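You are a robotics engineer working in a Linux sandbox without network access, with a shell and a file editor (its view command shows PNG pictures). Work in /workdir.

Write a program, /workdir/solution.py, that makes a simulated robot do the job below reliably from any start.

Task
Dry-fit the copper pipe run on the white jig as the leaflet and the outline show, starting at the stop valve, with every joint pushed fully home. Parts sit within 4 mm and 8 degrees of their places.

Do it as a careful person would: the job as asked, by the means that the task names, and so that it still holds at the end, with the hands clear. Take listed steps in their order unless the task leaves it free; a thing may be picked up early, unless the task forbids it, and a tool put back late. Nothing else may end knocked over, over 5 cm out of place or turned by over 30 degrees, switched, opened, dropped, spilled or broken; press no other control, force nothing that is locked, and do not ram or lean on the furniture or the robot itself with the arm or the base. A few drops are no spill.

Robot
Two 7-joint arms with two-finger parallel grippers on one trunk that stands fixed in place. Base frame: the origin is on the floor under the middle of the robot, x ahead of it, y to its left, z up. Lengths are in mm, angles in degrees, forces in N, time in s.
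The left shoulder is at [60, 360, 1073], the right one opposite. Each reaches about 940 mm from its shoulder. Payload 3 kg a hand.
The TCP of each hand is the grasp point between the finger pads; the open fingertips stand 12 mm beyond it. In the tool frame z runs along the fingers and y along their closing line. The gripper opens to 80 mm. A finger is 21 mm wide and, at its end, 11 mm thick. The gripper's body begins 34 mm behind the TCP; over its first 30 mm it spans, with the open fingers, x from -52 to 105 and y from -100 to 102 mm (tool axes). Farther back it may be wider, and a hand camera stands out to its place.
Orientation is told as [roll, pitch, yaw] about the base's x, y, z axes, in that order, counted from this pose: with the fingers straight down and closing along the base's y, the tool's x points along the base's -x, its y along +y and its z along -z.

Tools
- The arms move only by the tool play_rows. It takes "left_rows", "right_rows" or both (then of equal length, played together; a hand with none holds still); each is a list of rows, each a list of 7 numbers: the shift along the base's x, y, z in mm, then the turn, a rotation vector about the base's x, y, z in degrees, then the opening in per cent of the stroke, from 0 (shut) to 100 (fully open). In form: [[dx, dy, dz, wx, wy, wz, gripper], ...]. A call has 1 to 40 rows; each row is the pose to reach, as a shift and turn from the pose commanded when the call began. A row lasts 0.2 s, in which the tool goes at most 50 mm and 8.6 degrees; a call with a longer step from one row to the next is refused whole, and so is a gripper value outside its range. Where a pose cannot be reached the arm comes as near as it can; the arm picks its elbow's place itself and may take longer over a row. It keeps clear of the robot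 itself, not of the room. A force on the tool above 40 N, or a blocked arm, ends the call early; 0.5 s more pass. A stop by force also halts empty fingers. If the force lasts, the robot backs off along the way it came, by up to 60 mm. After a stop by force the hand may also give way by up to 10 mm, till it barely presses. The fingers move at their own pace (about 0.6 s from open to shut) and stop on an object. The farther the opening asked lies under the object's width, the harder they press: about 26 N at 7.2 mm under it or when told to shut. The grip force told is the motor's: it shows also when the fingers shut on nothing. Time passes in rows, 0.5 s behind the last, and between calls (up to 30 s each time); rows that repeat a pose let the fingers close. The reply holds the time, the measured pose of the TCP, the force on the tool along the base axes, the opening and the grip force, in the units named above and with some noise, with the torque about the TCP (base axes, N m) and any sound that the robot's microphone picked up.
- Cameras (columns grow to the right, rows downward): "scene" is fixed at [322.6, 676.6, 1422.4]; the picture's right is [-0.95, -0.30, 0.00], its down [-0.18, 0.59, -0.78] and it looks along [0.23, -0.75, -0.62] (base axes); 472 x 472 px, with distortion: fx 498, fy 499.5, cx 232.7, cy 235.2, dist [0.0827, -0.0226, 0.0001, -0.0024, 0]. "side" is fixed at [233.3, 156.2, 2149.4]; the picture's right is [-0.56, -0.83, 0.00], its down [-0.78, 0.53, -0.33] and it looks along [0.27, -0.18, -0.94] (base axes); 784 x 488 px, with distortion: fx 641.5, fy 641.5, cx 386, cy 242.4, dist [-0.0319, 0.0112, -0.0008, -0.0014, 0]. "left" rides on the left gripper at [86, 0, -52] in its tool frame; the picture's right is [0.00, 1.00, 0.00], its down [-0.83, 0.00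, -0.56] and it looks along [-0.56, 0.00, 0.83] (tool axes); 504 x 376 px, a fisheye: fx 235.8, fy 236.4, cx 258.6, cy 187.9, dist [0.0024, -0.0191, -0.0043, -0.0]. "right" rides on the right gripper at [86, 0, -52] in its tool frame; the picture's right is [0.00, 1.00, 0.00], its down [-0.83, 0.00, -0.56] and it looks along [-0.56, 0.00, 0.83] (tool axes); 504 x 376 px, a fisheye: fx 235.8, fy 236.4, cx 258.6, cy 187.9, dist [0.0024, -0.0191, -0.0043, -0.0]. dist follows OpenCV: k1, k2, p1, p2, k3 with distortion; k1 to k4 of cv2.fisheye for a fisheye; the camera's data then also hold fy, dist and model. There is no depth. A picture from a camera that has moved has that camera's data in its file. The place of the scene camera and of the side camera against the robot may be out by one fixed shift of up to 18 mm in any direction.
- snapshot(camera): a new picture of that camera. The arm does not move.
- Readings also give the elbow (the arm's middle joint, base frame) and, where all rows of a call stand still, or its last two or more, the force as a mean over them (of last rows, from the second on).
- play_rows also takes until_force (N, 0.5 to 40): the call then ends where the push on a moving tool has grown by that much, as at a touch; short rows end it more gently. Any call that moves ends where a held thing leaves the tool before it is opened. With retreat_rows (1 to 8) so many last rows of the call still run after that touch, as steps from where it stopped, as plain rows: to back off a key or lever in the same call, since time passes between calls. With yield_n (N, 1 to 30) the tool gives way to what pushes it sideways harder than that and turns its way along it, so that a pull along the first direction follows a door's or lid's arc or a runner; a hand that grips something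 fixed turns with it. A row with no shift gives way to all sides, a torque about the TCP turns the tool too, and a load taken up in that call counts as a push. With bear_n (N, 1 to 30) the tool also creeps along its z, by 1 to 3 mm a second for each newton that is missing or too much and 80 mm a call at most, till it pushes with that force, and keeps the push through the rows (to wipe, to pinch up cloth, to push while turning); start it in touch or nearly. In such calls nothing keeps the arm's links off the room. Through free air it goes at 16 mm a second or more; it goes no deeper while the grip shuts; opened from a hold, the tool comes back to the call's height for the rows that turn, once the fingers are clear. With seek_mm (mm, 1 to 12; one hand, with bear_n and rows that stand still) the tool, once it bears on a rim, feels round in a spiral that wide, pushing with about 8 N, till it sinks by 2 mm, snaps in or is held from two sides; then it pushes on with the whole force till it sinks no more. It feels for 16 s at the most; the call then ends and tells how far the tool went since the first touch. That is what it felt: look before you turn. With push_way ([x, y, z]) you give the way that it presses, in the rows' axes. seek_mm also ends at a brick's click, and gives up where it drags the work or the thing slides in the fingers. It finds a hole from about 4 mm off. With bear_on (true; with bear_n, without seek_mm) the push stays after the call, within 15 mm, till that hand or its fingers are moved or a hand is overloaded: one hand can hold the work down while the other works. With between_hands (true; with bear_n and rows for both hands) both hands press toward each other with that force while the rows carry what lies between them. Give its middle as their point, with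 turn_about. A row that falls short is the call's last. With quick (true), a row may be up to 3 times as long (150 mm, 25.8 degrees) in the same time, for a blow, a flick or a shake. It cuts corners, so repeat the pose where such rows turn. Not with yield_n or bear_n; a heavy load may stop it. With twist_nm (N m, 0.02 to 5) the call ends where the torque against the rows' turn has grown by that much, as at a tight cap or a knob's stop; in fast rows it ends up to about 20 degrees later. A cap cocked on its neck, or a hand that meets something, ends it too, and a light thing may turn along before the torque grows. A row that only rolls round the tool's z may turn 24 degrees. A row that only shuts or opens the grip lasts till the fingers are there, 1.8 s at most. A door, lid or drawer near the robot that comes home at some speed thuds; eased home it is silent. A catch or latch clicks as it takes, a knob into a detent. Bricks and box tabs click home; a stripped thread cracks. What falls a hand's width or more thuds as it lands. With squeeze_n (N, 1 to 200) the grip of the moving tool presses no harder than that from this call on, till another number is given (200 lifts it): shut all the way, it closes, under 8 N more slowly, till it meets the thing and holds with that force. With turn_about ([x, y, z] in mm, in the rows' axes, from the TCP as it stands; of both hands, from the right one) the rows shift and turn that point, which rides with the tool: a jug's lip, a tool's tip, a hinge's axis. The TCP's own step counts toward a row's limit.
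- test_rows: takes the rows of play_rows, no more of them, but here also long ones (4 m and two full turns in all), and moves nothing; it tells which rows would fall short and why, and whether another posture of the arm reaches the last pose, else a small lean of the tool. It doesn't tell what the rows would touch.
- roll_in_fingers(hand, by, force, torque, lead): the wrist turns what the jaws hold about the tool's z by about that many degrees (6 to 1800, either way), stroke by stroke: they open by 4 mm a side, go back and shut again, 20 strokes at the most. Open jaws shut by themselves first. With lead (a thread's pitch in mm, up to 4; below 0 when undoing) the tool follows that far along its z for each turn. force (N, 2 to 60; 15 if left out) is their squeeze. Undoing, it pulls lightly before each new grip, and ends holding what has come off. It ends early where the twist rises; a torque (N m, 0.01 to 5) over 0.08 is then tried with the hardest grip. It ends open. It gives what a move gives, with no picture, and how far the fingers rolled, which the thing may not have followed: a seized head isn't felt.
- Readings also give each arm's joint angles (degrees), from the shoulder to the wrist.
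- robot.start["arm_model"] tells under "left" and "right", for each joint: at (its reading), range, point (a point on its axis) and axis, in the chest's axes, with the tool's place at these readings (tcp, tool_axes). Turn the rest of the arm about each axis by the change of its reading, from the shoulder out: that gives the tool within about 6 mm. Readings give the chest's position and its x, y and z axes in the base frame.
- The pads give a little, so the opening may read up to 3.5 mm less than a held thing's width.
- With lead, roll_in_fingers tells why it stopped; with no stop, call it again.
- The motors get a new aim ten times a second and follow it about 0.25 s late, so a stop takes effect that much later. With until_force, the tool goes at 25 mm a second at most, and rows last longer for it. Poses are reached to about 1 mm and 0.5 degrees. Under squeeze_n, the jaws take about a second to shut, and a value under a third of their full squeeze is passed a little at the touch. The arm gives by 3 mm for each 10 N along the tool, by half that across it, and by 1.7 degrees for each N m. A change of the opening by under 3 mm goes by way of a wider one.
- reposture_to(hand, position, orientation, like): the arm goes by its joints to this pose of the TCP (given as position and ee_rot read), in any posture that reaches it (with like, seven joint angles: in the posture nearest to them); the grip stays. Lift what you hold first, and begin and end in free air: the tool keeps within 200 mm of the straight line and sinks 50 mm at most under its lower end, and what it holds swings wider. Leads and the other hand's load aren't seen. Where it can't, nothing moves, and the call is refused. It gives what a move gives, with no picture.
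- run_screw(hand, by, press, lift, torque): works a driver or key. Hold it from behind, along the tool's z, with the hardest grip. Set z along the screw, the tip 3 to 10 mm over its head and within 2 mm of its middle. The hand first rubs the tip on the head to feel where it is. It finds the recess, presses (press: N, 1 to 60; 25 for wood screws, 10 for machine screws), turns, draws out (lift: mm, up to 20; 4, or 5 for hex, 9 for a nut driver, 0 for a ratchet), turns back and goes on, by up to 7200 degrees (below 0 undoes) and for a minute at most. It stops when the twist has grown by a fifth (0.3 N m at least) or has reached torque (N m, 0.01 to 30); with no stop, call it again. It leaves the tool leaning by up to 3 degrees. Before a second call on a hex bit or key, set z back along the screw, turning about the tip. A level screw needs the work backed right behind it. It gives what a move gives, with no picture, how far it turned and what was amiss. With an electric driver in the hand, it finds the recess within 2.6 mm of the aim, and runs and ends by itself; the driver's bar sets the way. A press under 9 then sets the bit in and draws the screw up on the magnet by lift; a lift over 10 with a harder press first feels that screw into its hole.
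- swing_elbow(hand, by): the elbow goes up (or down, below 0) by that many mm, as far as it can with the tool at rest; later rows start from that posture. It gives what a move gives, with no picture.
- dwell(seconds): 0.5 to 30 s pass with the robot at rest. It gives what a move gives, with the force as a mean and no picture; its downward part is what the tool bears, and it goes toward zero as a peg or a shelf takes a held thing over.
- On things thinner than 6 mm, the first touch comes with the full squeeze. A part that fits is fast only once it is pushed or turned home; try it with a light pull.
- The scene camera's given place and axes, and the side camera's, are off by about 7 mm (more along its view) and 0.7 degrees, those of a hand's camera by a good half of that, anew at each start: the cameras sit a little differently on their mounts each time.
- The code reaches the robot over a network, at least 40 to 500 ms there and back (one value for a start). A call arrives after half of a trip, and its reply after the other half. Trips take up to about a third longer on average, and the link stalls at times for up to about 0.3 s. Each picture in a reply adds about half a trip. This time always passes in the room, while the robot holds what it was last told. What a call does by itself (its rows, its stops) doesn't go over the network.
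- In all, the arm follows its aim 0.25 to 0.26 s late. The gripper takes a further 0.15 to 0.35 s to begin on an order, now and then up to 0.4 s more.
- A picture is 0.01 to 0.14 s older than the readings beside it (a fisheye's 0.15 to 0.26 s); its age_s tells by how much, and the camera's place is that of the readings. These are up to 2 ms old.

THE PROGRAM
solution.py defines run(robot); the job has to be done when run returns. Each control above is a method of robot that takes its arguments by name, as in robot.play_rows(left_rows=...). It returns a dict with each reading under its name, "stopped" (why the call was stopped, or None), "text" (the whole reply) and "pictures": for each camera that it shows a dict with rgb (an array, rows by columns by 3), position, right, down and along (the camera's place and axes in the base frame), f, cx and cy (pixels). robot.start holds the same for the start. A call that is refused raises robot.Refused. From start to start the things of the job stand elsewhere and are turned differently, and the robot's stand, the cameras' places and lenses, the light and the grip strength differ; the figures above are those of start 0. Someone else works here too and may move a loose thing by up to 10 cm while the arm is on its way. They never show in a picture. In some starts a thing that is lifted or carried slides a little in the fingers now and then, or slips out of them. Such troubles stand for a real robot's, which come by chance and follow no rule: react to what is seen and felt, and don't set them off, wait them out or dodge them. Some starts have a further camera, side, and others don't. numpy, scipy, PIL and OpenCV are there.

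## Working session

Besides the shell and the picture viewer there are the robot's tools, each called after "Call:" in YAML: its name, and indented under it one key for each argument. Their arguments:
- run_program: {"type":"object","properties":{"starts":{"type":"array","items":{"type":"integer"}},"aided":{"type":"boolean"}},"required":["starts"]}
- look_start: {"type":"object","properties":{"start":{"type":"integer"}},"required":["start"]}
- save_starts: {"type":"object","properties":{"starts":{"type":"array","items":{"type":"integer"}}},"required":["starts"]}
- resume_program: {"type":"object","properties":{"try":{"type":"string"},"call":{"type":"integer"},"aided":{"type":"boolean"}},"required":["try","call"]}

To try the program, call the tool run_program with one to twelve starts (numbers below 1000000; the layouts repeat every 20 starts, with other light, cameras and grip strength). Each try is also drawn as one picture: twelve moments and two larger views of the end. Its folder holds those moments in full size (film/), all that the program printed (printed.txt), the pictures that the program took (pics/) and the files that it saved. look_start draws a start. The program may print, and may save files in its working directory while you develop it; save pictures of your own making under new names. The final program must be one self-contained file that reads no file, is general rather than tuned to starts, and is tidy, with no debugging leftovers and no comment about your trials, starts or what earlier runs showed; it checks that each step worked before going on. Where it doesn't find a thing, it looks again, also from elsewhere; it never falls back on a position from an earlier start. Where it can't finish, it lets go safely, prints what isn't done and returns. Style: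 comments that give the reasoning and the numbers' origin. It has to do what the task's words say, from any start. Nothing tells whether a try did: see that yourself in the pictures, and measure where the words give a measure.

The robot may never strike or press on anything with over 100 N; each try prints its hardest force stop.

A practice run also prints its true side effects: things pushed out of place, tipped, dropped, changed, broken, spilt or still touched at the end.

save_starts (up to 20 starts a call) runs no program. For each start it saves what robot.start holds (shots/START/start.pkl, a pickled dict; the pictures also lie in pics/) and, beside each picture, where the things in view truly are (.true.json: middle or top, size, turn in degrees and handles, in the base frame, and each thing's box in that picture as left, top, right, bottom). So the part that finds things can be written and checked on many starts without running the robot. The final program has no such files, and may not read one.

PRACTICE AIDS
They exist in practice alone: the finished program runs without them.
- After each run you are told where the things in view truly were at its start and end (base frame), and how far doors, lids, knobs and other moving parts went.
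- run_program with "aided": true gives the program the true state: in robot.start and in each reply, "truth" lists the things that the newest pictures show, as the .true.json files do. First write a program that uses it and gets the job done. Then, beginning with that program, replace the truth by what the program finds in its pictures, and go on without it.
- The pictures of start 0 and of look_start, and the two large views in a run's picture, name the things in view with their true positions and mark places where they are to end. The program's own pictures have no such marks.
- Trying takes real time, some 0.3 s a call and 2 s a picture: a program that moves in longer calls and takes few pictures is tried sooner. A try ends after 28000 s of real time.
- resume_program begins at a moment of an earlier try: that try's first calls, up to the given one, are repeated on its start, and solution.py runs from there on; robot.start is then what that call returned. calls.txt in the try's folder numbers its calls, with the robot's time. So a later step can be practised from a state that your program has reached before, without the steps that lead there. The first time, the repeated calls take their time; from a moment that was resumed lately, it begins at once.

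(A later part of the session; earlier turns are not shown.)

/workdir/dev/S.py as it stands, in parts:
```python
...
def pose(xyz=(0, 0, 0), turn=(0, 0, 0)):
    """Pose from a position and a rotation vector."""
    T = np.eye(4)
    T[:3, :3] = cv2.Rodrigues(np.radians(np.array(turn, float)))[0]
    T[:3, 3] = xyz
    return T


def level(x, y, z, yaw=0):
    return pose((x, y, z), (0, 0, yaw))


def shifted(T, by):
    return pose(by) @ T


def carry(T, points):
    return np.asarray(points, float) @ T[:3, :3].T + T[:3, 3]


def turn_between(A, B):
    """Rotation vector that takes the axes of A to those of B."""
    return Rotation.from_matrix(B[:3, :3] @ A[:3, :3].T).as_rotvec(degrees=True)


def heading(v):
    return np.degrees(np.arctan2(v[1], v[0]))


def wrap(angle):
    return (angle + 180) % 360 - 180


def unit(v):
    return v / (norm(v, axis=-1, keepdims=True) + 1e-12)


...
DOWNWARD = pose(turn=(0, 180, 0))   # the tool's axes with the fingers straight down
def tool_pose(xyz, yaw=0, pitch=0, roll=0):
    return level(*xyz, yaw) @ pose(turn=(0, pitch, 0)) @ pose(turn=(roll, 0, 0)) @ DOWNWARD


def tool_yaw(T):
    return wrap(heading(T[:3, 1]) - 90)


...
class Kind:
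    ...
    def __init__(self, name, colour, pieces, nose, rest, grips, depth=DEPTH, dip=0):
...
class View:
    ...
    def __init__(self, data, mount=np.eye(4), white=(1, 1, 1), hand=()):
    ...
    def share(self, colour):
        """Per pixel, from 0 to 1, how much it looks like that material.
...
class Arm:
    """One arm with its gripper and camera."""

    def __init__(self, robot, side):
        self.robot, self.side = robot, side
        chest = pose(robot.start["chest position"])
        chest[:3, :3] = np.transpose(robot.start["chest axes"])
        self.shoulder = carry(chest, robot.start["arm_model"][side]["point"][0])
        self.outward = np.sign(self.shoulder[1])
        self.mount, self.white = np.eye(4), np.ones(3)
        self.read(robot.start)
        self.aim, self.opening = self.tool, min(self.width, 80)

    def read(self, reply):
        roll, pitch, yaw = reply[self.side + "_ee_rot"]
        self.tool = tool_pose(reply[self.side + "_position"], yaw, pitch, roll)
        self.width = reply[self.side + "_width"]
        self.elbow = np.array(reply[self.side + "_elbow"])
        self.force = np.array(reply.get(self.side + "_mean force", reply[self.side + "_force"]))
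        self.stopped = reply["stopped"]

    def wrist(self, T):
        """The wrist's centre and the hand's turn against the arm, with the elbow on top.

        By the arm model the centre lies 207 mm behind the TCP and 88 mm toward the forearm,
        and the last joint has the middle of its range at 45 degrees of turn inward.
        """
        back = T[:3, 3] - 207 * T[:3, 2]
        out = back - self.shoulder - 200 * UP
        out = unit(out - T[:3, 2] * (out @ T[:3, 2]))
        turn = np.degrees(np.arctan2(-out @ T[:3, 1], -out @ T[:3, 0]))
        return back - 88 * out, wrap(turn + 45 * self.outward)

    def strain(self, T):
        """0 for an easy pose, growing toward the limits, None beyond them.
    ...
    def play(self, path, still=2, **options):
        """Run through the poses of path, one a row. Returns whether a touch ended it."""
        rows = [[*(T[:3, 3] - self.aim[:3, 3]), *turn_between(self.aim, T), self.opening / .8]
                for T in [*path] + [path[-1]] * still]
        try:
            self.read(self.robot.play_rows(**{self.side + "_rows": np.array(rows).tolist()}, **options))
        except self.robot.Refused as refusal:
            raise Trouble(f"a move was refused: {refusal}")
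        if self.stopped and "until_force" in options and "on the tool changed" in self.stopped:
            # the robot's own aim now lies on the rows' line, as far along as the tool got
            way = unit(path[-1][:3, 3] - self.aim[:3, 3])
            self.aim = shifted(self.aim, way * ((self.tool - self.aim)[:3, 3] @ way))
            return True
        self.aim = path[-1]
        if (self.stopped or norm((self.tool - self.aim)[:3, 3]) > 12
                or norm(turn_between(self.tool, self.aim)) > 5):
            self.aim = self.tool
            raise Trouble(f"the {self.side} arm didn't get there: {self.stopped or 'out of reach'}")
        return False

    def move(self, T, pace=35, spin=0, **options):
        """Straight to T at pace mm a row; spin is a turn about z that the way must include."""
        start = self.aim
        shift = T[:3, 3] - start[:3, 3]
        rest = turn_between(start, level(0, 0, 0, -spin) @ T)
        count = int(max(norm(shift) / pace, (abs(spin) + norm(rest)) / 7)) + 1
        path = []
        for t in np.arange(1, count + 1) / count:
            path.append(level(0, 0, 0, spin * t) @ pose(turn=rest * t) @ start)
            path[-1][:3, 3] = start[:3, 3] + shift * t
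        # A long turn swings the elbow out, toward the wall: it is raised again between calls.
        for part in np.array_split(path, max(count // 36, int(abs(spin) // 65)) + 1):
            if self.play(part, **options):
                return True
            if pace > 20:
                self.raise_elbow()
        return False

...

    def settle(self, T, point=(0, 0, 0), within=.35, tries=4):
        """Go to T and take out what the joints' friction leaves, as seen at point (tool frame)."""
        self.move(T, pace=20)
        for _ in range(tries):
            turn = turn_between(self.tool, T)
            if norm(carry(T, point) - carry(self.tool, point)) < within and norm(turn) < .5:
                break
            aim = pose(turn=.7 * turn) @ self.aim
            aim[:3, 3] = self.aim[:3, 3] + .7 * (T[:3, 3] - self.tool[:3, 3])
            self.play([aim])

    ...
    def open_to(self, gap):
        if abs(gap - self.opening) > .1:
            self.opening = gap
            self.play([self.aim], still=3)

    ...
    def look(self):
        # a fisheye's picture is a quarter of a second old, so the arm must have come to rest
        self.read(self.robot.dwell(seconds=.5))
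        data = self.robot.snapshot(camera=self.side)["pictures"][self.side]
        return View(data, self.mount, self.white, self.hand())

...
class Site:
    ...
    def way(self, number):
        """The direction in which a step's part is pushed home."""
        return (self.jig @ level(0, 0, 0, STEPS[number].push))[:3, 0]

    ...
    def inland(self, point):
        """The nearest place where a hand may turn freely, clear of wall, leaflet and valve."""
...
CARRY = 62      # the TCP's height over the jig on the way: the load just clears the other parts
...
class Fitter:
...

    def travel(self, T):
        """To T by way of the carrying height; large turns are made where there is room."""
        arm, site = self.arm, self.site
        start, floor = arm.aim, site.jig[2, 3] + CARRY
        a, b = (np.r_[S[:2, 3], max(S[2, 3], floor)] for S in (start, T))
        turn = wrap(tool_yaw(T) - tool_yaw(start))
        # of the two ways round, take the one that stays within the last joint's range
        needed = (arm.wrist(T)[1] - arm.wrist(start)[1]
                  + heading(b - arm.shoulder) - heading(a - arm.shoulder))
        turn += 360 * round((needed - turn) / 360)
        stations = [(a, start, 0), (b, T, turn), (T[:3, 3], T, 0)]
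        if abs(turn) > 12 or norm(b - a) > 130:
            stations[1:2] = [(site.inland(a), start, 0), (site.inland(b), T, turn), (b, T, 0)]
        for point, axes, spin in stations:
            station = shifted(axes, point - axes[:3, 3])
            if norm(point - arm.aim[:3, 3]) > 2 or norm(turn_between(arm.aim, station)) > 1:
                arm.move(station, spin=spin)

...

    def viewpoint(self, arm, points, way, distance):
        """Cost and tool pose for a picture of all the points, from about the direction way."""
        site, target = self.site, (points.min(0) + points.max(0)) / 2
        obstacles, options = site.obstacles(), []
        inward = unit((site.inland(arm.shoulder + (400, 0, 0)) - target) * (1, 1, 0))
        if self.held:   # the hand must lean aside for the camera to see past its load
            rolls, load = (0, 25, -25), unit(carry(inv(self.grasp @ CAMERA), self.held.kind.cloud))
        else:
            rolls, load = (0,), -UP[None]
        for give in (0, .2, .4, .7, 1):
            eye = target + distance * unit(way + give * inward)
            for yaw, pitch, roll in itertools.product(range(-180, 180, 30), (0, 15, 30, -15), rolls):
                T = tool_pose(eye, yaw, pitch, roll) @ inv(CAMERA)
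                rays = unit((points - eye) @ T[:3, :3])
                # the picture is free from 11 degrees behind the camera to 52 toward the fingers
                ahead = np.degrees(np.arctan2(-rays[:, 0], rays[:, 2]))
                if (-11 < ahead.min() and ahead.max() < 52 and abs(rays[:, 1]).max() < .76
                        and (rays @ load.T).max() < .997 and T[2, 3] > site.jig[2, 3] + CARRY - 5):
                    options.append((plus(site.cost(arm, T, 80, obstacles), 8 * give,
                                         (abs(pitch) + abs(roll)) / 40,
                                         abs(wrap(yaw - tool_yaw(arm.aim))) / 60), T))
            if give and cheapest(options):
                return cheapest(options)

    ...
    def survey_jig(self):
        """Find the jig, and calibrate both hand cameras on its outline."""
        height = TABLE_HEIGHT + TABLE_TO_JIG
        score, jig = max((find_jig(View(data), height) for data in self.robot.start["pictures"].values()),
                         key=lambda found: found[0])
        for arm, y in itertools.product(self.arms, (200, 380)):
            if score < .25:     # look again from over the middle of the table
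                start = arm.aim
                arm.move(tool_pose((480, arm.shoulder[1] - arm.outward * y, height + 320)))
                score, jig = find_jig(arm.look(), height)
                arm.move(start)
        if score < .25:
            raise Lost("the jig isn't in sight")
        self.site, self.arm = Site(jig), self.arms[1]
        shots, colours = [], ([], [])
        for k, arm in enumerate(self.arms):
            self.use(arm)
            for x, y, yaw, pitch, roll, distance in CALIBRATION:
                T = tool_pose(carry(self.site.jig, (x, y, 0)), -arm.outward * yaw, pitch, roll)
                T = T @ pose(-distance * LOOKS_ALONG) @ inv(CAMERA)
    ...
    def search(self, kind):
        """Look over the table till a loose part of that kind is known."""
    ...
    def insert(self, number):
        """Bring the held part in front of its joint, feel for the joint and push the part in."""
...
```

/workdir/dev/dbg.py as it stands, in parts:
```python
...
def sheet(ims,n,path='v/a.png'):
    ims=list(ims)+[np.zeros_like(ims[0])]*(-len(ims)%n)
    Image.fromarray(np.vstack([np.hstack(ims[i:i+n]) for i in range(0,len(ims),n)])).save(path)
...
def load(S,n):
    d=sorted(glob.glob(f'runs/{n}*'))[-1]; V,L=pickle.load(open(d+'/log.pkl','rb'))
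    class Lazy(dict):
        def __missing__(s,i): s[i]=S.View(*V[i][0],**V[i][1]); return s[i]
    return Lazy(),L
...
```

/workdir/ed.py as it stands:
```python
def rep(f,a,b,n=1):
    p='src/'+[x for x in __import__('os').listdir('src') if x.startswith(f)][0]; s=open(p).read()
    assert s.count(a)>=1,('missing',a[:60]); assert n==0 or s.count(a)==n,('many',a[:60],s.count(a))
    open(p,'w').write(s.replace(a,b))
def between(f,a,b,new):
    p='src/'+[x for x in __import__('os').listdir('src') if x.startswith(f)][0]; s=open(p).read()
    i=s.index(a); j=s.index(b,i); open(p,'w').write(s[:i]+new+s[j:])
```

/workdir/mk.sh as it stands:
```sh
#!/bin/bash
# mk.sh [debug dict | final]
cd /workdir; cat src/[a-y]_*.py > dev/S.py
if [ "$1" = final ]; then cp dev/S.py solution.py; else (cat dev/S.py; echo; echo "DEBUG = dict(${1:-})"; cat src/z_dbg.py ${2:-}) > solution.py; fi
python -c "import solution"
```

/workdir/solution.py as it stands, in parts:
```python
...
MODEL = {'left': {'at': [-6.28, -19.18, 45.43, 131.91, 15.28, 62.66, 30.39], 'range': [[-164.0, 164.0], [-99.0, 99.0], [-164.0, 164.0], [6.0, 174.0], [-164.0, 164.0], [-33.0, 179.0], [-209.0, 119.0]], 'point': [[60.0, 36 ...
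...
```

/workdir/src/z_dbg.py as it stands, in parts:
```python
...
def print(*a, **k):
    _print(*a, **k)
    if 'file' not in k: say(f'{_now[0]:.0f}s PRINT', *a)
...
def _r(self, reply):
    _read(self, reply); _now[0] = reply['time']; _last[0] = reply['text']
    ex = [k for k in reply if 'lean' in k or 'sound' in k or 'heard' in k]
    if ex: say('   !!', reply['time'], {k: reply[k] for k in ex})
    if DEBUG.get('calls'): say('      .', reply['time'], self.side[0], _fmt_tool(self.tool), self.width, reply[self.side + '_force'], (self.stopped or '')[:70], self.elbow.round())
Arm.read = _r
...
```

```bash
cd /workdir; python - <<'E'
from ed import *
between('e_arm','    def __init__(self, robot, side):','    def wrist(','''    def __init__(self, robot, side):
        self.robot, self.side = robot, side
        self.chest = pose(robot.start["chest position"])
        self.chest[:3, :3] = np.transpose(robot.start["chest axes"])
        self.model = {key: np.array(value) for key, value in robot.start["arm_model"][side].items()}
        self.shoulder = carry(self.chest, self.model["point"][0])
        self.outward = np.sign(self.shoulder[1])
        self.mount, self.white = np.eye(4), np.ones(3)
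        self.read(robot.start)
        self.aim, self.opening = self.tool, min(self.width, 80)

    def read(self, reply):
        roll, pitch, yaw = reply[self.side + "_ee_rot"]
        self.tool = tool_pose(reply[self.side + "_position"], yaw, pitch, roll)
        self.width = reply[self.side + "_width"]
        self.joints = np.array(reply[self.side + "_joint angles"])
        self.force = np.array(reply.get(self.side + "_mean force", reply[self.side + "_force"]))
        self.stopped = reply["stopped"]

    def chain(self, joints):
        """The tool's pose at those joint angles, and its shift and turn for a degree of each."""
        model, T, axes, points = self.model, self.chest, [], []
        for point, axis, turn in zip(model["point"], unit(model["axis"]), joints - model["at"]):
            axes.append(T[:3, :3] @ axis)
            points.append(carry(T, point))
            T = T @ pose(point, axis * turn) @ pose(-point)
        T = T @ pose(model["tcp"])
        T[:3, :3] = T[:3, :3] @ model["tool_axes"].T
        return T, np.c_[np.radians(np.cross(axes, T[:3, 3] - points)), axes].T

''')
between('e_arm','    def move(self, T','    def settle(','''    def line(self, T, pace, spin=0):
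        """Rows straight to T at pace mm each; spin is a turn about z that they must include."""
        start = self.aim
        shift = T[:3, 3] - start[:3, 3]
        rest = turn_between(start, level(0, 0, 0, -spin) @ T)
        count = int(max(norm(shift) / pace, (abs(spin) + norm(rest)) / 7)) + 1
        path = []
        for t in np.arange(1, count + 1) / count:
            path.append(level(0, 0, 0, spin * t) @ pose(turn=rest * t) @ start)
            path[-1][:3, 3] = start[:3, 3] + shift * t
        return path

    def move(self, T, pace=35, **options):
        """Straight to T, in calls of under 40 rows. Returns whether a touch ended it."""
        path = self.line(T, pace)
        return any(self.play(part, **options) for part in np.array_split(path, len(path) // 36 + 1))

    def sweep(self, T, spin=0):
        """A long move through free air. The elbow drifts aside on the way, so it goes in stages."""
        path = self.line(T, 35, spin)
        swing = wrap(heading(T[:3, 3] - self.shoulder) - heading(self.aim[:3, 3] - self.shoulder))
        for part in np.array_split(path, min(len(path), int(max(abs(swing) / 25, abs(spin) / 75,
                                                                len(path) / 36)) + 1)):
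            self.play(part)
            self.right_elbow()

    def right_elbow(self):
        """With the tool at rest, bring the arm back toward one upright plane, clear of the wall.

        In that plane the third and the fifth joint are at 0.
        """
        weights = np.r_[.25, .25, .25, 1, 1, 1]
        upright = np.diag([0, 0, .1, 0, .05, 0, 0])
        here, joints = self.chain(self.joints)[0], self.joints
        for _ in range(10):
            T, motion = self.chain(joints)
            error = np.r_[weights * np.r_[(here - T)[:3, 3], turn_between(T, here)], -upright @ joints]
            step = np.linalg.lstsq(np.r_[weights[:, None] * motion, upright], error, rcond=None)[0]
            joints = joints + step * min(1, 10 / (abs(step).max() + 1e-9))
        change = joints - self.joints
        # the joints go evenly, which takes the tool off its place halfway: by 5 mm at the most
        while norm((self.chain(self.joints + change / 2)[0] - self.chain(self.joints + change)[0] / 2
                    - here / 2)[:3, 3]) > 5:
            change *= .8
        like = self.joints + change
        if abs(change).max() > 14 and (abs(like - self.model["range"].mean(1))
                                       < np.ptp(self.model["range"], axis=1) / 2 - 3).all():
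            angles = Rotation.from_matrix((self.aim @ DOWNWARD)[:3, :3]).as_euler("xyz", degrees=True)
            with suppress(self.robot.Refused):
                self.read(self.robot.reposture_to(hand=self.side, position=self.aim[:3, 3].tolist(),
                                                  orientation=angles.tolist(), like=like.tolist()))
                self.check_arrival()

''')
rep('e_arm','''        self.aim = path[-1]
        if (self.stopped or norm''','''        self.aim = path[-1]
        self.check_arrival()
        return False

    def check_arrival(self):
        if (self.stopped or norm''')
rep('e_arm','''{self.stopped or 'out of reach'}")
        return False
''','''{self.stopped or 'out of reach'}")
''')
between('h_job','    def travel(self, T):','    def viewpoint(','''    def turning_place(self, point):
        """A place near the point where the hand has room, and reach, to turn and lean any way."""
        out = (self.site.inland(point) - self.arm.shoulder) * (1, 1, 0)
        return self.site.inland(self.site.inland(point) - unit(out) * max(0, norm(out) - 660))

    def travel(self, T):
        """To T by way of the carrying height; large turns are made where there is room."""
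        arm, site = self.arm, self.site
        start, floor = arm.aim, site.jig[2, 3] + CARRY
        a, b = (np.r_[S[:2, 3], max(S[2, 3], floor)] for S in (start, T))
        turn = wrap(tool_yaw(T) - tool_yaw(start))
        # of the two ways round, take the one that stays within the last joint's range
        needed = (arm.wrist(T)[1] - arm.wrist(start)[1]
                  + heading(b - arm.shoulder) - heading(a - arm.shoulder))
        turn += 360 * round((needed - turn) / 360)
        stations = [(b, T, turn)]
        if abs(turn) > 12 or norm(b - a) > 130:
            stations = [(self.turning_place(a), start, 0), (self.turning_place(b), T, turn), (b, T, 0)]
        if a[2] - start[2, 3] > 2:
            arm.move(shifted(start, a - start[:3, 3]), still=0)
        for point, axes, spin in stations:
            station = shifted(axes, point - axes[:3, 3])
            if norm(point - arm.aim[:3, 3]) > 2 or norm(turn_between(arm.aim, station)) > 1:
                arm.sweep(station, spin)
        if b[2] - T[2, 3] > 2:
            arm.move(T)

    def park(self):
        """Bring the arm at work back in front of its shoulder, high over the table's edge."""
        if self.arm:
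            arm, top = self.arm, self.site.jig[2, 3]
            self.travel(tool_pose((*self.turning_place(arm.aim[:3, 3])[:2], top + 200)))
            # the left arm has no wall on its side and can stand farther out
            front = arm.shoulder + (330, 0, 0)
            x, y, _ = front + (0, 200, 0) if arm.outward > 0 else self.site.inland(front)
            arm.sweep(tool_pose((x, y, top + 280)))
            self.arm = None

    def use(self, arm):
        if arm is not self.arm:
            self.park()
            self.arm, here = arm, arm.aim[:3, 3]
            arm.sweep(shifted(arm.aim, self.site.inland(here + (60, 0, 0)) - here))

''')
rep('h_job','arm.move(tool_pose((480, arm.shoulder[1]','arm.sweep(tool_pose((480, arm.shoulder[1]')
rep('h_job','''                arm.move(start)
''','''                arm.sweep(start)
''')
rep('z_dbg','self.elbow.round())','self.joints.round().astype(int).tolist(), np.round(reply[self.side + "_elbow"]))')
E
./mk.sh; grep -n -B12 -A22 "PRINT Step 10" runs/016_start4/trace.txt | cut -c1-220 | head -70
```

```text
97-   pressed 9 True -10.62
98-   seen 9 0.90 gap -1.18 [2.8 -0.7 -0.0 0.0 -0.0 -4.0] # 123 true [1.8 -1.3 -0.6] 0.00
99-798s grip [0] 20.50
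100-802s straighten [3] 4 right
101-   seen 5 0.79 gap -0.81 [0.6 0.0 -0.1 0.1 -0.0 0.7] # 127 true [-0.4 -0.6 0.4] 0.00
102-818s measure [1] short pipe [600.2 -402.8 765.0 0.0 -0.0 -2.6] 0.86 # 131 true [-0.2 -0.2 0.0] -93.00 90
103-818s plan [0] 10 right [29.0 0.0 3.4 0.0 -0.0 0.0] at [629.2 -404.2 768.4 0.0 -0.0 -2.6]
104-   pick # 132 1.00 [0.0 0.4 -0.0 0.0 0.0 0.0]
105-839s grip [0] 20.60
106-   hold 0.94 1.09 [-0.3 0.4 0.0 -0.0 -0.1 0.5] # 133 true [0.6 0.6 0.3] 90
107-   tight [-0.3 0.4 -0.0 -0.0 -0.1 0.5]
108-   in [22.4 0.8 0.1] 0
109:871s PRINT Step 10: the right arm didn't get there: stopped in row 3 (right hand): the force on the tool passed its limit at 40 N (the readings are from after the stop); the commanded pose is now the measured one.
110-878s take_stock [1] 14 v 77 long(598,-453,-3) shor(596,-502,177) elbo(484,-319,-91) stop(484,-478,-93) thre(404,-475,-2) adap(414,-410,178)
111-899s grip [0] 20.40
112-902s straighten [2] 4 right
113-   seen 5 0.80 gap -0.43 [-1.3 0.0 -0.0 -0.0 0.1 -1.0] # 139 true [-1.4 -0.6 0.4] 89.00
114-920s measure [1] short pipe [595.8 -502.3 764.9 -0.0 -0.0 177.4] 0.89 # 143 true [-0.8 -0.7 0.1] -93.00 90
115-920s plan [2] 10 right [-0.0 -0.0 5.0 0.0 -0.0 90.0] at [595.8 -501.6 769.9 -0.0 -8.0 -92.6] relay [422.2 -1.7 768.1 0.0 -0.0 90.0]
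116-   pick # 144 0.96 [-0.3 -0.6 -0.0 -0.0 -0.0 -0.3]
117-945s grip [0] 75.10
118-977s measure [1] short pipe [422.7 -8.9 763.0 0.0 -0.0 -0.1] 0.94 # 146 true [-0.7 -0.1 0.0] 90.00 90
119-977s plan [2] 10 right [29.0 0.0 3.4 0.0 -0.0 0.0] at [451.7 -8.9 766.4 0.0 -0.0 -0.1]
120-   pick # 147 0.99 [-0.2 0.6 -0.0 0.0 0.0 -0.1]
121-1000s grip [0] 20.60
122-   hold 0.83 0.51 [-0.3 0.3 -0.2 0.0 -0.0 -0.1] # 148 true [0.5 -0.3 -0.0] 90
123-   tight [-0.3 0.3 -0.1 0.0 -0.0 -0.1]
124-   touched 18.17
125-   seen 5 0.80 gap -0.61 [-1.4 0.1 -0.0 0.1 0.1 -0.4] # 154 true [-1.4 -0.6 0.4] 0.00
126-   hold 0.75 5.53 [-0.5 0.2 -0.7 0.0 7.0 0.3] # 157 true [1.3 -0.2 -4.2] 97
127:1024s PRINT Step 10: the short pipe has slid in the fingers.
128-1045s take_stock [1] 13 v 88 long(598,-453,-3) elbo(484,-319,-91) stop(484,-478,-93) thre(404,-475,-2) adap(414,-410,178)
129-1065s grip [0] 20.40
130-1068s straighten [2] 4 right
131-   seen 5 0.71 gap -0.11 [-0.2 -1.0 -0.1 0.1 0.0 -0.0] # 162 true [-1.4 -1.6 0.4] 0.00
132-1081s take_stock [6] 13 v 90 shor(580,-451,-3) stop(483,-478,175) elbo(484,-320,-92) thre(405,-474,171) adap(414,-409,175)
133-1093s measure [1] short pipe [578.6 -452.0 765.0 0.0 -0.0 -2.6] 0.78 # 166 true [-67.6 388.0 1.0] 1.00 90
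134-1093s plan [1] 10 right [-29.0 -0.0 3.4 0.0 -0.0 180.0] at [549.6 -450.7 768.4 -0.0 0.0 177.4]
135-   pick # 167 0.84 [0.9 0.2 0.0 -0.0 -0.0 0.0]
136-1113s grip [0] 20.50
137-   hold 0.77 4.15 [4.1 0.6 -2.3 0.0 -2.1 -0.2] # 168 true [60.7 -1.9 45.5] 90
138:1128s PRINT Step 10: the short pipe has slid in the fingers.
139-1142s take_stock [1] 12 v 95 stop(483,-478,175) elbo(484,-320,-92) thre(405,-474,171) adap(414,-409,175)
140-1164s grip [0] 20.50
141-1167s straighten [4] 4 right
142-   seen 5 0.76 gap 0.66 [-0.0 -1.1 -0.1 0.1 0.1 0.1] # 173 true [-1.4 -1.6 0.4] 0.00
143-1179s take_stock [5] 12 v 97 elbo(485,-319,-92) stop(483,-476,-100) thre(405,-474,-8) adap(414,-409,176)
144-1189s take_stock [2] 14 v 98 elbo(485,-319,-92) stop(483,-476,-100) thre(405,-474,-8) adap(414,-409,176) long(378,-50,4) shor(398,4,-1)
145-1197s measure [1] short pipe [397.1 4.0 762.9 0.0 -0.0 -1.0] 0.93 # 177 true [-1.1 -0.0 0.1] 89.00 90
146-1197s plan [1] 10 right [29.0 0.0 3.4 0.0 -0.0 0.0] at [426.1 3.5 766.3 0.0 -0.0 -1.0]
147-   pick # 178 0.99 [-0.2 0.3 -0.0 0.0 0.0 -0.1]
148-1218s grip [0] 20.10
149-   hold 0.81 0.97 [0.2 0.6 -0.0 -0.0 -0.2 0.3] # 179 true [1.2 0.6 -0.2] 90
150-   tight [0.2 0.6 0.0 -0.0 -0.1 0.3]
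151-   touched 18.25
152-   seen 5 0.79 gap -0.27 [-1.4 -0.2 -0.1 0.1 0.1 -0.4] # 185 true [-1.4 -0.6 0.4] 0.00
153-   hold 0.78 4.68 [-0.6 -0.0 -0.4 -0.0 5.9 -0.2] # 188 true [0.5 -0.7 -3.5] 96
154:1242s PRINT Step 10: the short pipe has slid in the fingers.
155-1262s take_stock [2] 14 v 105 elbo(485,-319,-92) stop(483,-476,-100) thre(405,-474,-8) adap(414,-409,176) long(378,-50,4) shor(401,0,1)
156-1283s grip [0] 20.50
157-1286s straighten [3] 4 right
158-   seen 5 0.76 gap -0.25 [0.8 0.1 -0.1 0.1 0.0 -0.5] # 193 true [-0.4 -0.6 0.4] 89.00
159-1300s measure [1] short pipe [401.4 -0.1 763.0 0.0 -0.0 0.8] 0.93 # 197 true [-0.4 0.1 -0.0] 91.00 90
160-1300s plan [1] 10 right [-29.0 -0.0 3.4 0.0 -0.0 180.0] at [372.4 -0.6 766.4 -0.0 0.0 -179.2]
161-   pick # 198 0.94 [-0.2 0.2 -0.0 0.0 -0.0 -0.2]
162-1317s grip [0] 20.40
163-   hold 0.79 1.84 [-1.8 0.2 0.2 0.0 0.2 0.3] # 199 true [-1.4 -0.3 0.1] 89
164-   tight [-1.6 0.2 -0.0 0.0 0.2 0.3]
165:1337s PRINT Step 10: the right arm didn't get there: out of reach.
166-1356s take_stock [2] 14 v 111 elbo(485,-319,-92) stop(483,-476,-100) thre(405,-474,-8) adap(414,-409,176) long(378,-51,2) shor(391,-3,-0)
```

```bash
cd /workdir; awk '$2>862 && $2<876' runs/016_start4/calls.txt; cat > /tmp/tail.py <<'E'
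def run(robot):
    st = robot.start
    st['arm_model'] = MODEL
    arm = Arm(robot, 'right')
    rd = arm.read
    def read(r): rd(r); print(r['time'], np.r_[arm.tool[:3, 3], tool_yaw(arm.tool)].round(1).tolist(), arm.width, arm.force, r['stopped'] or '')
    arm.read = read; arm.read(st)
    arm.opening = 0
    arm.look()
    try:
        arm.open_to(29)
        arm.look()
        for _ in range(8): arm.move(arm.aim @ pose((0, 0, -3)), still=1)
    except Trouble as e: print(e)
    arm.look()
E
cat > /tmp/mkt.py <<'E'
import pickle,sys
s=pickle.load(open('/workdir/shots/%s/start.pkl'%sys.argv[1],'rb'))
open('/workdir/solution.py','w').write(open('/workdir/dev/S.py').read()+'\nMODEL=%r\n'%s['arm_model']+open('/tmp/tail.py').read())
E
python /tmp/mkt.py 4
```

```text
541 863.4 s play_rows
542 867.8 s play_rows
543 870.0 s play_rows
544 871.0 s play_rows
545 872.7 s play_rows
546 873.9 s play_rows
547 875.9 s play_rows
```

Call:
resume_program:
  try: "016_start4"
  call: 543

```text
start 4: the program ran to its end; ended at 882 s after 15 calls; force stops 0; side effects: none; picture: runs/020_start4/film.png
truly, at the start (base frame, mm): medium copper pipe middle [602.0, -353.0, 765.0], turned -93.0 degrees; beaded copper tee middle [497.0, -231.0, 769.0], turned -93.0 degrees; medium copper pipe middle [609.0, -203.0, 765.0], turned -93.0 degrees; beaded copper tee middle [414.0, -227.0, 769.0], turned -93.0 degrees; short copper pipe middle [596.0, -503.0, 765.0], turned -93.0 degrees; beaded copper elbow middle [492.0, -330.0, 769.0], turned -93.0 degrees; long copper pipe middle [598.0, -453.0, 765.0], turned -93.0 degrees; copper stop end middle [487.0, -414.0, 769.0], turned -93.0 degrees; short copper pipe middle [607.0, -253.0, 765.0], turned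 -93.0 degrees; beaded copper elbow middle [409.0, -326.0, 769.0], turned -93.0 degrees; long copper pipe middle [604.0, -303.0, 765.0], turned -93.0 degrees; copper stop end middle [484.0, -480.0, 769.0], turned -93.0 degrees; short copper pipe middle [600.0, -403.0, 765.0], turned -93.0 degrees; brass tap adaptor middle [413.0, -411.0, 768.0], turned -93.0 degrees; thread cap middle [404.0, -477.0, 767.0], turned -93.0 degrees; copper kit board middle [514.0, -349.0, 750.0], turned -93.0 degrees
truly, at the end (base frame, mm): medium copper pipe middle [513.0, 49.0, 766.0], turned -1.0 degrees; beaded copper tee middle [522.0, -13.0, 767.0], turned -89.0 degrees; medium copper pipe middle [513.0, 172.0, 766.0], turned 1.0 degrees; beaded copper tee middle [504.0, 110.0, 767.0], turned 91.0 degrees; short copper pipe middle [596.0, -502.0, 765.0], turned -92.0 degrees; beaded copper elbow middle [493.0, -328.0, 769.0], turned -92.0 degrees; long copper pipe middle [598.0, -452.0, 765.0], turned -92.0 degrees; copper stop end middle [380.0, 112.0, 766.0], turned 89.0 degrees; short copper pipe middle [537.0, -55.0, 763.0], turned -76.0 degrees; beaded copper elbow middle [504.0, -105.0, 766.0], turned 89.0 degrees; long copper pipe middle [442.0, 111.0, 767.0], turned -91.0 degrees; copper stop end middle [485.0, -478.0, 769.0], turned -92.0 degrees; short copper pipe middle [601.0, -400.0, 765.0], turned -93.0 degrees; brass tap adaptor middle [414.0, -409.0, 768.0], turned -92.0 degrees; thread cap middle [404.0, -474.0, 767.0], turned -92.0 degrees; pipe run leaflet middle [809.0, -132.0, 873.0], turned -88.0 degrees
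869.8 [600.5, -10.5, 788.5, 1.3] 28.9 [ 0.18  0.17 -0.14] 
870.8 [600.5, -10.5, 788.5, 1.2] 28.9 [ 0.06  0.26 -0.1 ] 
872.3 [600.5, -10.5, 788.5, 1.2] 28.9 [ 0.18  0.01 -0.21] 
873.4 [600.5, -10.5, 788.5, 1.3] 28.9 [ 0.1  -0.17  0.11] 
874.4 [600.4, -10.7, 792.1, 1.3] 28.9 [ 0.2  0.  -1.6] 
875.4 [600.4, -10.5, 794.2, 1.3] 28.9 [ 0.   0.2 -0.3] 
876.3 [600.5, -10.5, 798.0, 1.3] 28.9 [ 0.3 -0.1  0. ] 
877.3 [600.0, -10.6, 800.6, 1.3] 28.9 [-0.1  0.3  0. ] 
878.2 [600.4, -10.7, 803.8, 1.3] 28.9 [ 0.1 -0.3  0.5] 
879.2 [600.2, -10.6, 807.1, 1.3] 28.9 [-0.2 -0.2  0.4] 
880.1 [600.3, -10.3, 810.2, 1.3] 28.9 [ 0.2 -0.2  0.1] 
881.1 [599.7, -10.4, 813.3, 1.3] 28.9 [0.  0.4 0.4] 
882.2 [599.8, -10.4, 813.3, 1.3] 28.9 [ 0.14  0.29 -0.01]
```

```bash
cd /workdir; head -62 runs/016_start3/trace.txt | cut -c1-330; grep -n -B6 -A8 "shut to" runs/016_start4/trace.txt | cut -c1-220; cat dev/sf.py dev/dbg.py
```

```text
cal [558.0 16.0 752.0 0.0 0.0 0.0] [0, 0, 0, 0, 0, 0, 0, 0, 0, 1, 1, 1, 1, 1, 1, 1, 1]
118s survey_jig [9] [561.4 10.8 751.7 0.0 0.0 0.0] [-6.5 1.9 -3.0 -0.1 0.0 0.3] [1.07, 1.0, 0.86] [-1.8 4.0 -2.2 -0.3 0.4 -0.1] [1.11, 1.0, 0.83]
140s take_stock [8] 15 v 22 long(641,-549,5) shor(645,-599,4) shor(636,-499,5) medi(633,-450,5) stop(525,-524,-85) elbo(510,-432,-83) long(628,-400,5) stop(532,-589,-168) elbo(427,-441,-83) thre(451,-597,3) shor(626,-354,4) tee(512,-363,170) tee(420,-350,-84) adap(452,-531,-176) medi(622,-305,13)
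140s survey_table [9] [0.0 -684.0 -12.0] [-0.0, 1.0, 0.0] [170.3 0.0 -12.0] [-0.94, -0.03, 0.34] [-16.1 -472.1 2.0 0.0 0.0 5.0] [154.4 166.8]
162s measure [1] medium pipe [618.6 -301.7 760.6 0.3 -6.0 7.9] 0.66 # 1 true [0.4 1.7 4.4] -85.00 90
162s plan [2] 2 right [39.0 -0.0 3.4 0.0 -0.0 180.0] at [656.6 -296.0 768.0 7.7 6.0 -172.1]
   pick # 2 0.92 [-0.3 0.7 0.0 0.0 0.0 -1.8]
191s grip [0] 20.70
   hold 1.00 6.94 [1.2 0.6 0.2 0.0 -5.0 -0.3] # 3 true [1.1 0.3 -3.2] 84
204s PRINT Step 2: the medium pipe has slid in the fingers.
227s take_stock [1] 15 v 27 long(641,-549,5) shor(645,-599,4) shor(636,-499,5) medi(633,-450,5) stop(525,-524,-85) elbo(510,-432,-83) long(628,-400,5) stop(532,-589,-168) elbo(427,-441,-83) thre(451,-597,3) shor(626,-354,4) tee(512,-363,170) tee(420,-350,-84) adap(452,-531,-176) medi(471,-98,1)
236s measure [1] medium pipe [470.8 -97.9 762.6 -0.0 -0.0 1.1] 0.94 # 8 true [0.2 -0.1 0.4] 91.00 90
236s plan [4] 2 right [-39.0 0.0 3.4 0.0 -0.0 0.0] at [431.8 -98.6 766.0 -0.0 -0.0 1.1]
   pick # 9 0.98 [0.2 -0.0 -0.0 -0.0 0.0 0.2]
257s grip [0] 20.50
   hold 0.99 1.68 [-1.4 0.7 -0.8 -0.0 0.5 -0.4] # 10 true [-0.8 -0.2 -0.2] 90
   tight [-1.4 0.7 -0.6 0.0 -0.1 -0.4]
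   blocked [-1.5 -0.4 0.8] [0.0 -0.2]
     stop [20.3 0.2 0.1] [-1.1 0.6 -2.6]
   in [20.4 0.0 0.1] 0
305s insert [0] 2
   seen 2 0.96 gap -0.46 [-0.1 0.5 -0.0 0.0 -0.0 0.4] # 15 true [0.6 -0.1 -0.2] 0.00
322s measure [1] tee [419.6 -349.7 768.3 0.0 -0.0 -85.0] 0.78 # 19 true [0.2 0.9 0.7] -85.00 1
322s plan [0] 3 right [-0.0 29.0 3.4 0.0 -0.0 90.0] at [448.5 -347.2 771.7 -0.0 -0.0 5.0]
   pick # 20 0.79 [-0.5 0.4 -0.0 -0.0 0.0 0.1]
344s grip [0] 28.60
   hold 0.85 1.32 [-0.4 0.7 -0.1 -0.4 -0.8 0.4] # 21 true [0.6 0.4 -0.1] 0
   tight [-0.4 0.7 0.0 -0.3 -0.4 0.5]
     stop [18.8 -0.1 0.8] [-2.0 0.6 1.0]
   in [18.9 -0.1 0.6] 0
388s insert [1] 3
   seen 3 0.75 gap 0.62 [-0.9 -0.6 -0.1 0.0 0.1 -2.3] # 26 true [0.8 0.2 0.8] 88.00
404s measure [1] medium pipe [631.6 -449.6 764.7 -0.0 0.0 5.0] 0.86 # 30 true [0.4 0.6 0.3] -85.00 90
404s plan [1] 4 right [-39.0 0.0 3.4 0.0 -0.0 0.0] at [592.7 -453.1 768.1 -0.0 0.0 5.0]
   pick # 31 0.95 [0.2 0.3 -0.0 -0.0 0.0 -0.0]
429s grip [0] 20.70
   hold 1.00 6.58 [-1.2 0.8 0.1 -0.0 4.5 -0.1] # 32 true [-0.8 0.1 2.8] 86
438s PRINT Step 4: the medium pipe has slid in the fingers.
461s take_stock [1] 15 v 42 long(641,-549,5) shor(645,-599,4) shor(636,-499,5) stop(525,-524,-85) elbo(510,-432,-83) long(628,-400,5) stop(532,-589,-168) elbo(427,-441,-83) thre(451,-597,3) shor(626,-354,4) tee(512,-363,170) adap(452,-531,-176) medi(471,-103,-1)
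   seen 3 0.72 gap 0.47 [-0.8 -0.5 -0.1 0.0 0.1 -2.5] # 36 true [0.8 0.2 0.8] 88.00
475s measure [1] medium pipe [470.3 -103.0 762.6 -0.0 -0.0 0.0] 0.93 # 40 true [0.7 -0.0 0.4] -90.00 90
475s plan [1] 4 left [39.0 0.0 3.4 0.0 -0.0 0.0] at [509.3 -102.9 766.0 -0.0 -0.0 0.0]
   pick # 41 0.82 [0.0 -0.1 -0.0 0.0 0.0 -0.0]
504s grip [0] 20.40
515s PRINT Step 4: the medium pipe has left the fingers.
519s take_stock [1] 14 v 48 long(641,-549,5) shor(645,-599,4) shor(636,-499,5) stop(525,-524,-85) elbo(510,-432,-83) long(628,-400,5) stop(532,-589,-168) elbo(427,-441,-83) thre(451,-597,3) shor(626,-354,4) tee(512,-363,170) adap(452,-531,-176)
   seen 3 0.79 gap -0.04 [0.5 0.0 -0.1 -0.0 0.0 -1.3] # 42 true [0.8 0.2 0.8] 88.00
541s take_stock [10] 14 v 50 shor(636,-500,5) shor(645,-599,5) long(640,-549,5) stop(525,-526,8) long(628,-400,5) elbo(510,-432,-86) stop(531,-591,3) shor(624,-359,6) thre(450,-597,-2) elbo(426,-441,-83) tee(512,-363,171) adap(665,-310,-91)
557s take_stock [1] 14 v 51 shor(636,-500,5) shor(645,-599,5) long(640,-549,5) stop(525,-526,8) long(628,-400,5) elbo(510,-432,-86) stop(531,-591,3) shor(624,-359,6) thre(450,-597,-2) elbo(426,-441,-83) tee(512,-363,171) adap(665,-310,-91)
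565s take_stock [1] 15 v 52 shor(636,-500,5) shor(645,-599,5) long(640,-549,5) stop(525,-526,8) long(628,-400,5) elbo(510,-432,-86) stop(531,-591,3) shor(624,-359,6) thre(450,-597,-2) elbo(426,-441,-83) tee(512,-363,171) adap(665,-310,-91) medi(478,-38,91)
576s measure [1] medium pipe [478.8 -38.1 762.5 0.0 -0.0 90.9] 0.90 # 46 true [0.2 0.1 0.5] -179.00 90
576s plan [0] 4 left [-39.0 -0.0 3.4 0.0 -0.0 180.0] at [479.4 -77.1 765.9 -0.0 0.0 -89.1]
   pick # 47 0.86 [0.8 -0.5 -0.0 0.0 -0.0 -0.3]
606s grip [0] 20.60
   hold 0.81 0.40 [0.2 0.0 0.0 -0.0 -0.1 0.2] # 48 true [-0.6 0.1 -0.4] 90
   tight [0.2 0.0 0.0 -0.0 -0.0 0.2]
     stop [20.7 -0.1 0.5] [-1.3 0.0 -0.5]
   in [20.7 -0.2 0.7] 0
644s insert [1] 4
   seen 4 0.92 gap -0.53 [-0.4 0.5 -0.0 -0.0 -0.0 -0.3] # 54 true [-0.5 0.5 -0.2] 0.00
652s PRINT Step 5: the left arm didn't get there: out of reach.
653s PRINT Step 5: the left arm didn't get there: out of reach.
78-   in [20.9 -0.0 -0.4] 0
79-639s insert [1] 8
80-   seen 8 0.95 gap -0.65 [2.2 0.7 -0.0 0.0 -0.1 0.0] # 87 true [1.0 -0.2 -0.6] 0.00
81-654s measure [2] stop end [487.2 -413.5 768.0 0.0 9.2 178.5] 0.78 # 97 true [-0.2 -0.5 1.0] -93.00 93
82-654s plan [1] 9 right [-2.0 -0.0 3.4 0.0 -0.0 180.0] at [488.7 -413.5 771.7 -0.0 -9.2 -1.5]
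83-   pick # 98 0.67 [-0.2 0.5 -0.0 -0.0 -0.0 0.3]
84:675s PRINT Step 9: the fingers shut to 34 mm on the stop end.
85-680s take_stock [7] 15 v 64 long(598,-453,-3) shor(596,-502,177) shor(600,-403,-2) stop(487,-415,175) elbo(484,-319,-91) stop(484,-478,-93) thre(404,-475,-2) adap(414,-410,178)
86-   seen 8 0.96 gap -0.57 [2.2 0.8 -0.0 -0.0 -0.1 0.1] # 100 true [1.0 -0.2 -0.6] 0.00
87-704s measure [2] stop end [487.0 -413.5 768.6 0.0 3.0 176.7] 0.81 # 111 true [0.0 -0.5 0.4] -93.00 93
88-704s plan [1] 9 right [-2.0 -0.0 5.0 0.0 -0.0 180.0] at [488.7 -413.6 773.7 -0.0 -3.0 -3.3]
89-   pick # 112 0.76 [-0.3 -0.4 -0.0 -0.0 -0.0 -2.0]
90-721s grip [0] 28.20
91-   hold 0.64 2.03 [-1.0 0.0 -0.3 0.1 4.0 2.3] # 113 true [-0.7 0.5 -0.6] 90
92-   tight [-0.6 -0.1 -0.2 -0.0 0.0 -0.0]
import sys;sys.path.insert(0,'dev')
import S; from dbg import *
V,L=load(S,sys.argv[1]); K=kinds(S); ims=[]
ids=[int(a) for a in sys.argv[2:]] if sys.argv[2][0].isdigit() else [i for i,e in enumerate(L) if e['who'] in sys.argv[2:]]
for i in ids:
    e=L[i]; k=K[e['kind']]; T,q=S.fit(k,e['start'],[V[j] for j in e['views']],e['others'],e['pivot'],e['spread'],e['reach'])
    print(i,e['who'],k.name,show(S,T),round(float(q),2),'rel',show(S,S.inv(e['pivot'])@T@S.inv(e['start'])@e['pivot']))
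    ims+=[overlay(S,V[j],k,T,e['others'],size=370 if len(ids)<9 else 300,extra=len(ids)<5) for j in e['views']]
sheet(ims,4 if len(ids)<9 else 5)
import numpy as np, cv2
from PIL import Image
def overlay(S,view,kind,T,others=(),size=300,extra=True):
    pts,uv,n=S.outline(view,[S.carry(T,p) for p in kind.pieces],others)
    al=view.project(S.carry(T,kind.cloud)); lo,hi=al.min(0),al.max(0); c=(lo+hi)/2; h=max(hi-lo)/2*1.15+8; k=size/2/h
    M=np.array([[k,0,size/2-k*c[0]],[0,k,size/2-k*c[1]]])
    im=cv2.warpAffine(np.ascontiguousarray(view.data['rgb']),M,(size,size),flags=cv2.INTER_CUBIC)
    for p in uv@M[:,:2].T+M[:,2]: cv2.circle(im,(int(p[0]*16),int(p[1]*16)),10,(0,255,255),-1,cv2.LINE_AA,4)
    if not extra: return im
    m=cv2.warpAffine(view.share(kind.colour),M,(size,size))
    return np.vstack([im,np.repeat((m*255).astype(np.uint8)[...,None],3,2)])
def sheet(ims,n,path='v/a.png'):
    ims=list(ims)+[np.zeros_like(ims[0])]*(-len(ims)%n)
    Image.fromarray(np.vstack([np.hstack(ims[i:i+n]) for i in range(0,len(ims),n)])).save(path)
def show(S,T):
    from scipy.spatial.transform import Rotation
    return np.r_[T[:3,3],Rotation.from_matrix(T[:3,:3]).as_euler('xyz',degrees=True)].round(2).tolist()
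import pickle,glob
def load(S,n):
    d=sorted(glob.glob(f'runs/{n}*'))[-1]; V,L=pickle.load(open(d+'/log.pkl','rb'))
    class Lazy(dict):
        def __missing__(s,i): s[i]=S.View(*V[i][0],**V[i][1]); return s[i]
    return Lazy(),L
def kinds(S): return {k.name:k for k in (S.SHORT,S.MEDIUM,S.LONG,S.TEE,S.ELBOW,S.STOP_END,S.ADAPTOR,S.CAP)}
```

```bash
cd /workdir; python dev/sf.py 016_start3 1; cp v/a.png v/b.png; python - <<'E'
import sys;sys.path.insert(0,'dev')
import S; from dbg import *
V,L=load(S,'016_start3')
a=np.hstack([V[22].data['rgb'],V[50].data['rgb'],V[23].data['rgb']]); b=np.array(Image.open('v/b.png'))
b=cv2.resize(b,(a.shape[1],b.shape[0]*a.shape[1]//b.shape[1]))
Image.fromarray(np.vstack([a,b])).save('v/a.png')
E
```

```text
1 measure medium pipe [618.63, -301.7, 760.56, 0.28, -6.02, 7.92] 0.66 rel [-1.99, 4.28, -4.15, 0.28, -6.02, -5.29]
```

View /workdir/v/a.png

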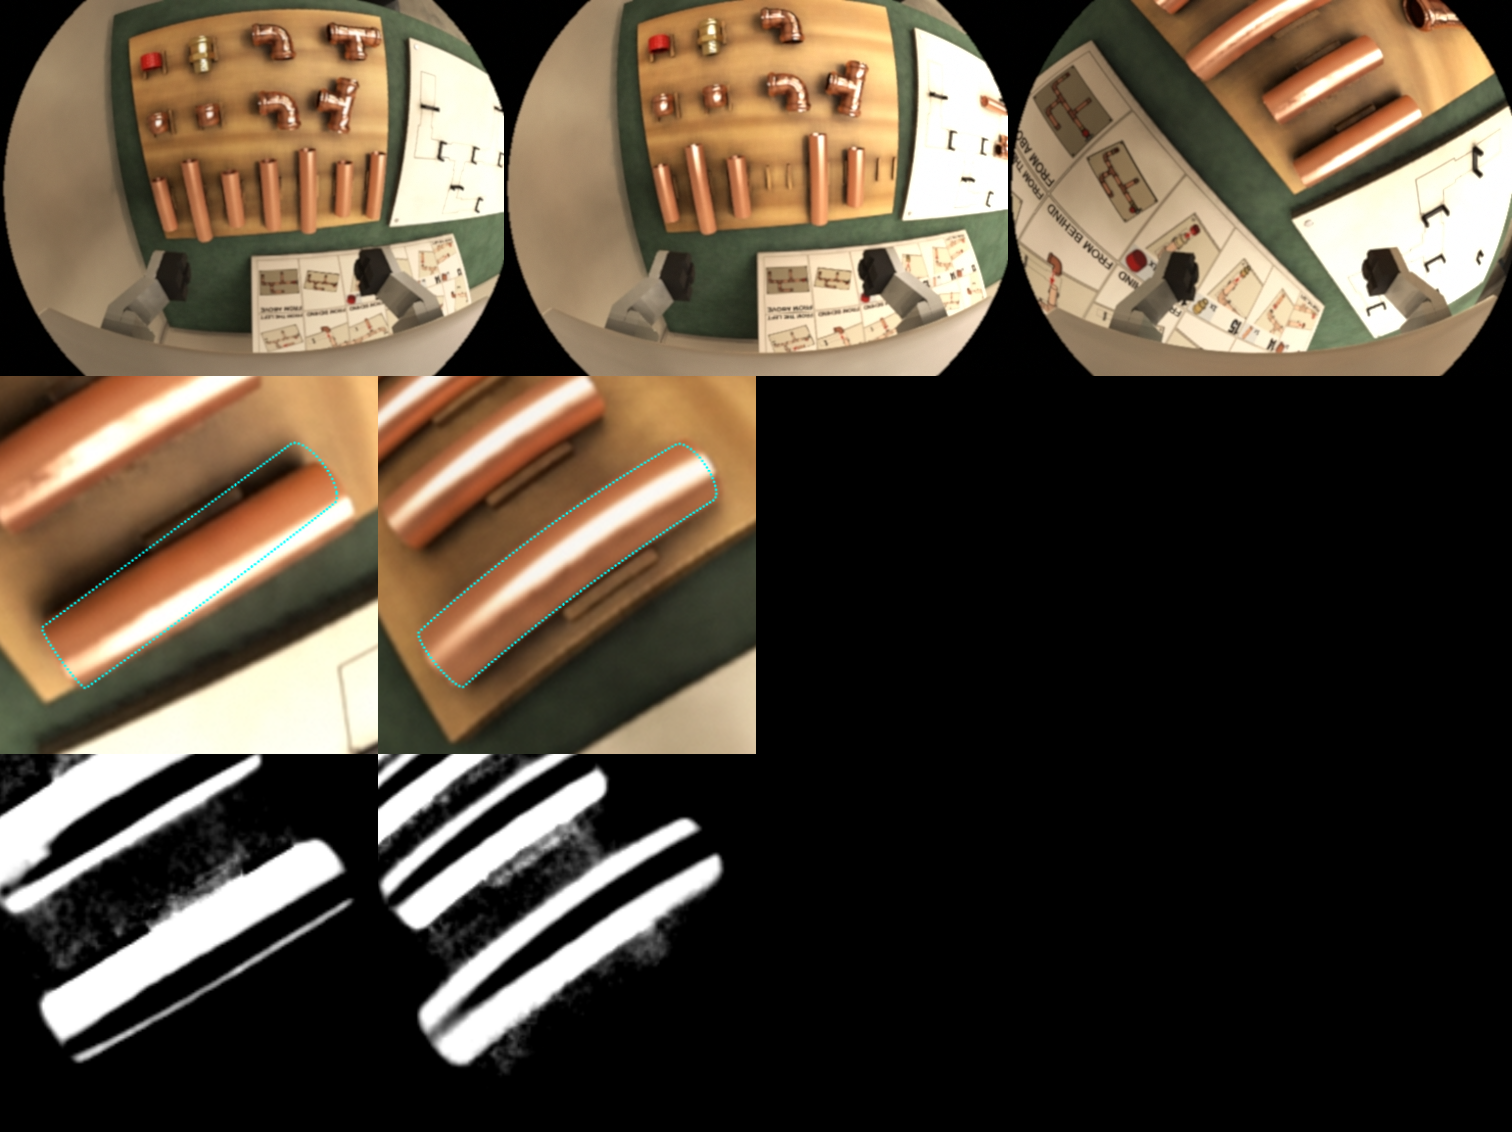

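```bash
cd /workdir; cat > dev/b1.py <<'E'
import sys;sys.path.insert(0,'dev')
import S; from dbg import *
ims=[]
for run,ids in (('016_start3',(22,50)),('016_start0',(35,)),('016_start4',(64,)),('016_start19',None),('014_start0',None)):
    V,L=load(S,run)
    if ids is None:
        import re
        t=open(glob.glob(f'runs/{run}/trace.txt')[0]).read() if glob.glob(f'runs/{run}/trace.txt') else ''
        m=re.search(r"take_stock \S+ \d+ v (\d+)",t); ids=(int(m.group(1)),) if m else (20,)
    for i in ids:
        v=V[i]; rgb=v.data['rgb'][:250,90:430]; m=v.share('brass')[:250,90:430]
        ims.append(np.vstack([rgb,np.repeat((m*255).astype(np.uint8)[...,None],3,2)]))
sheet(ims,3)
E
python dev/b1.py
```

```text
(no output)
```

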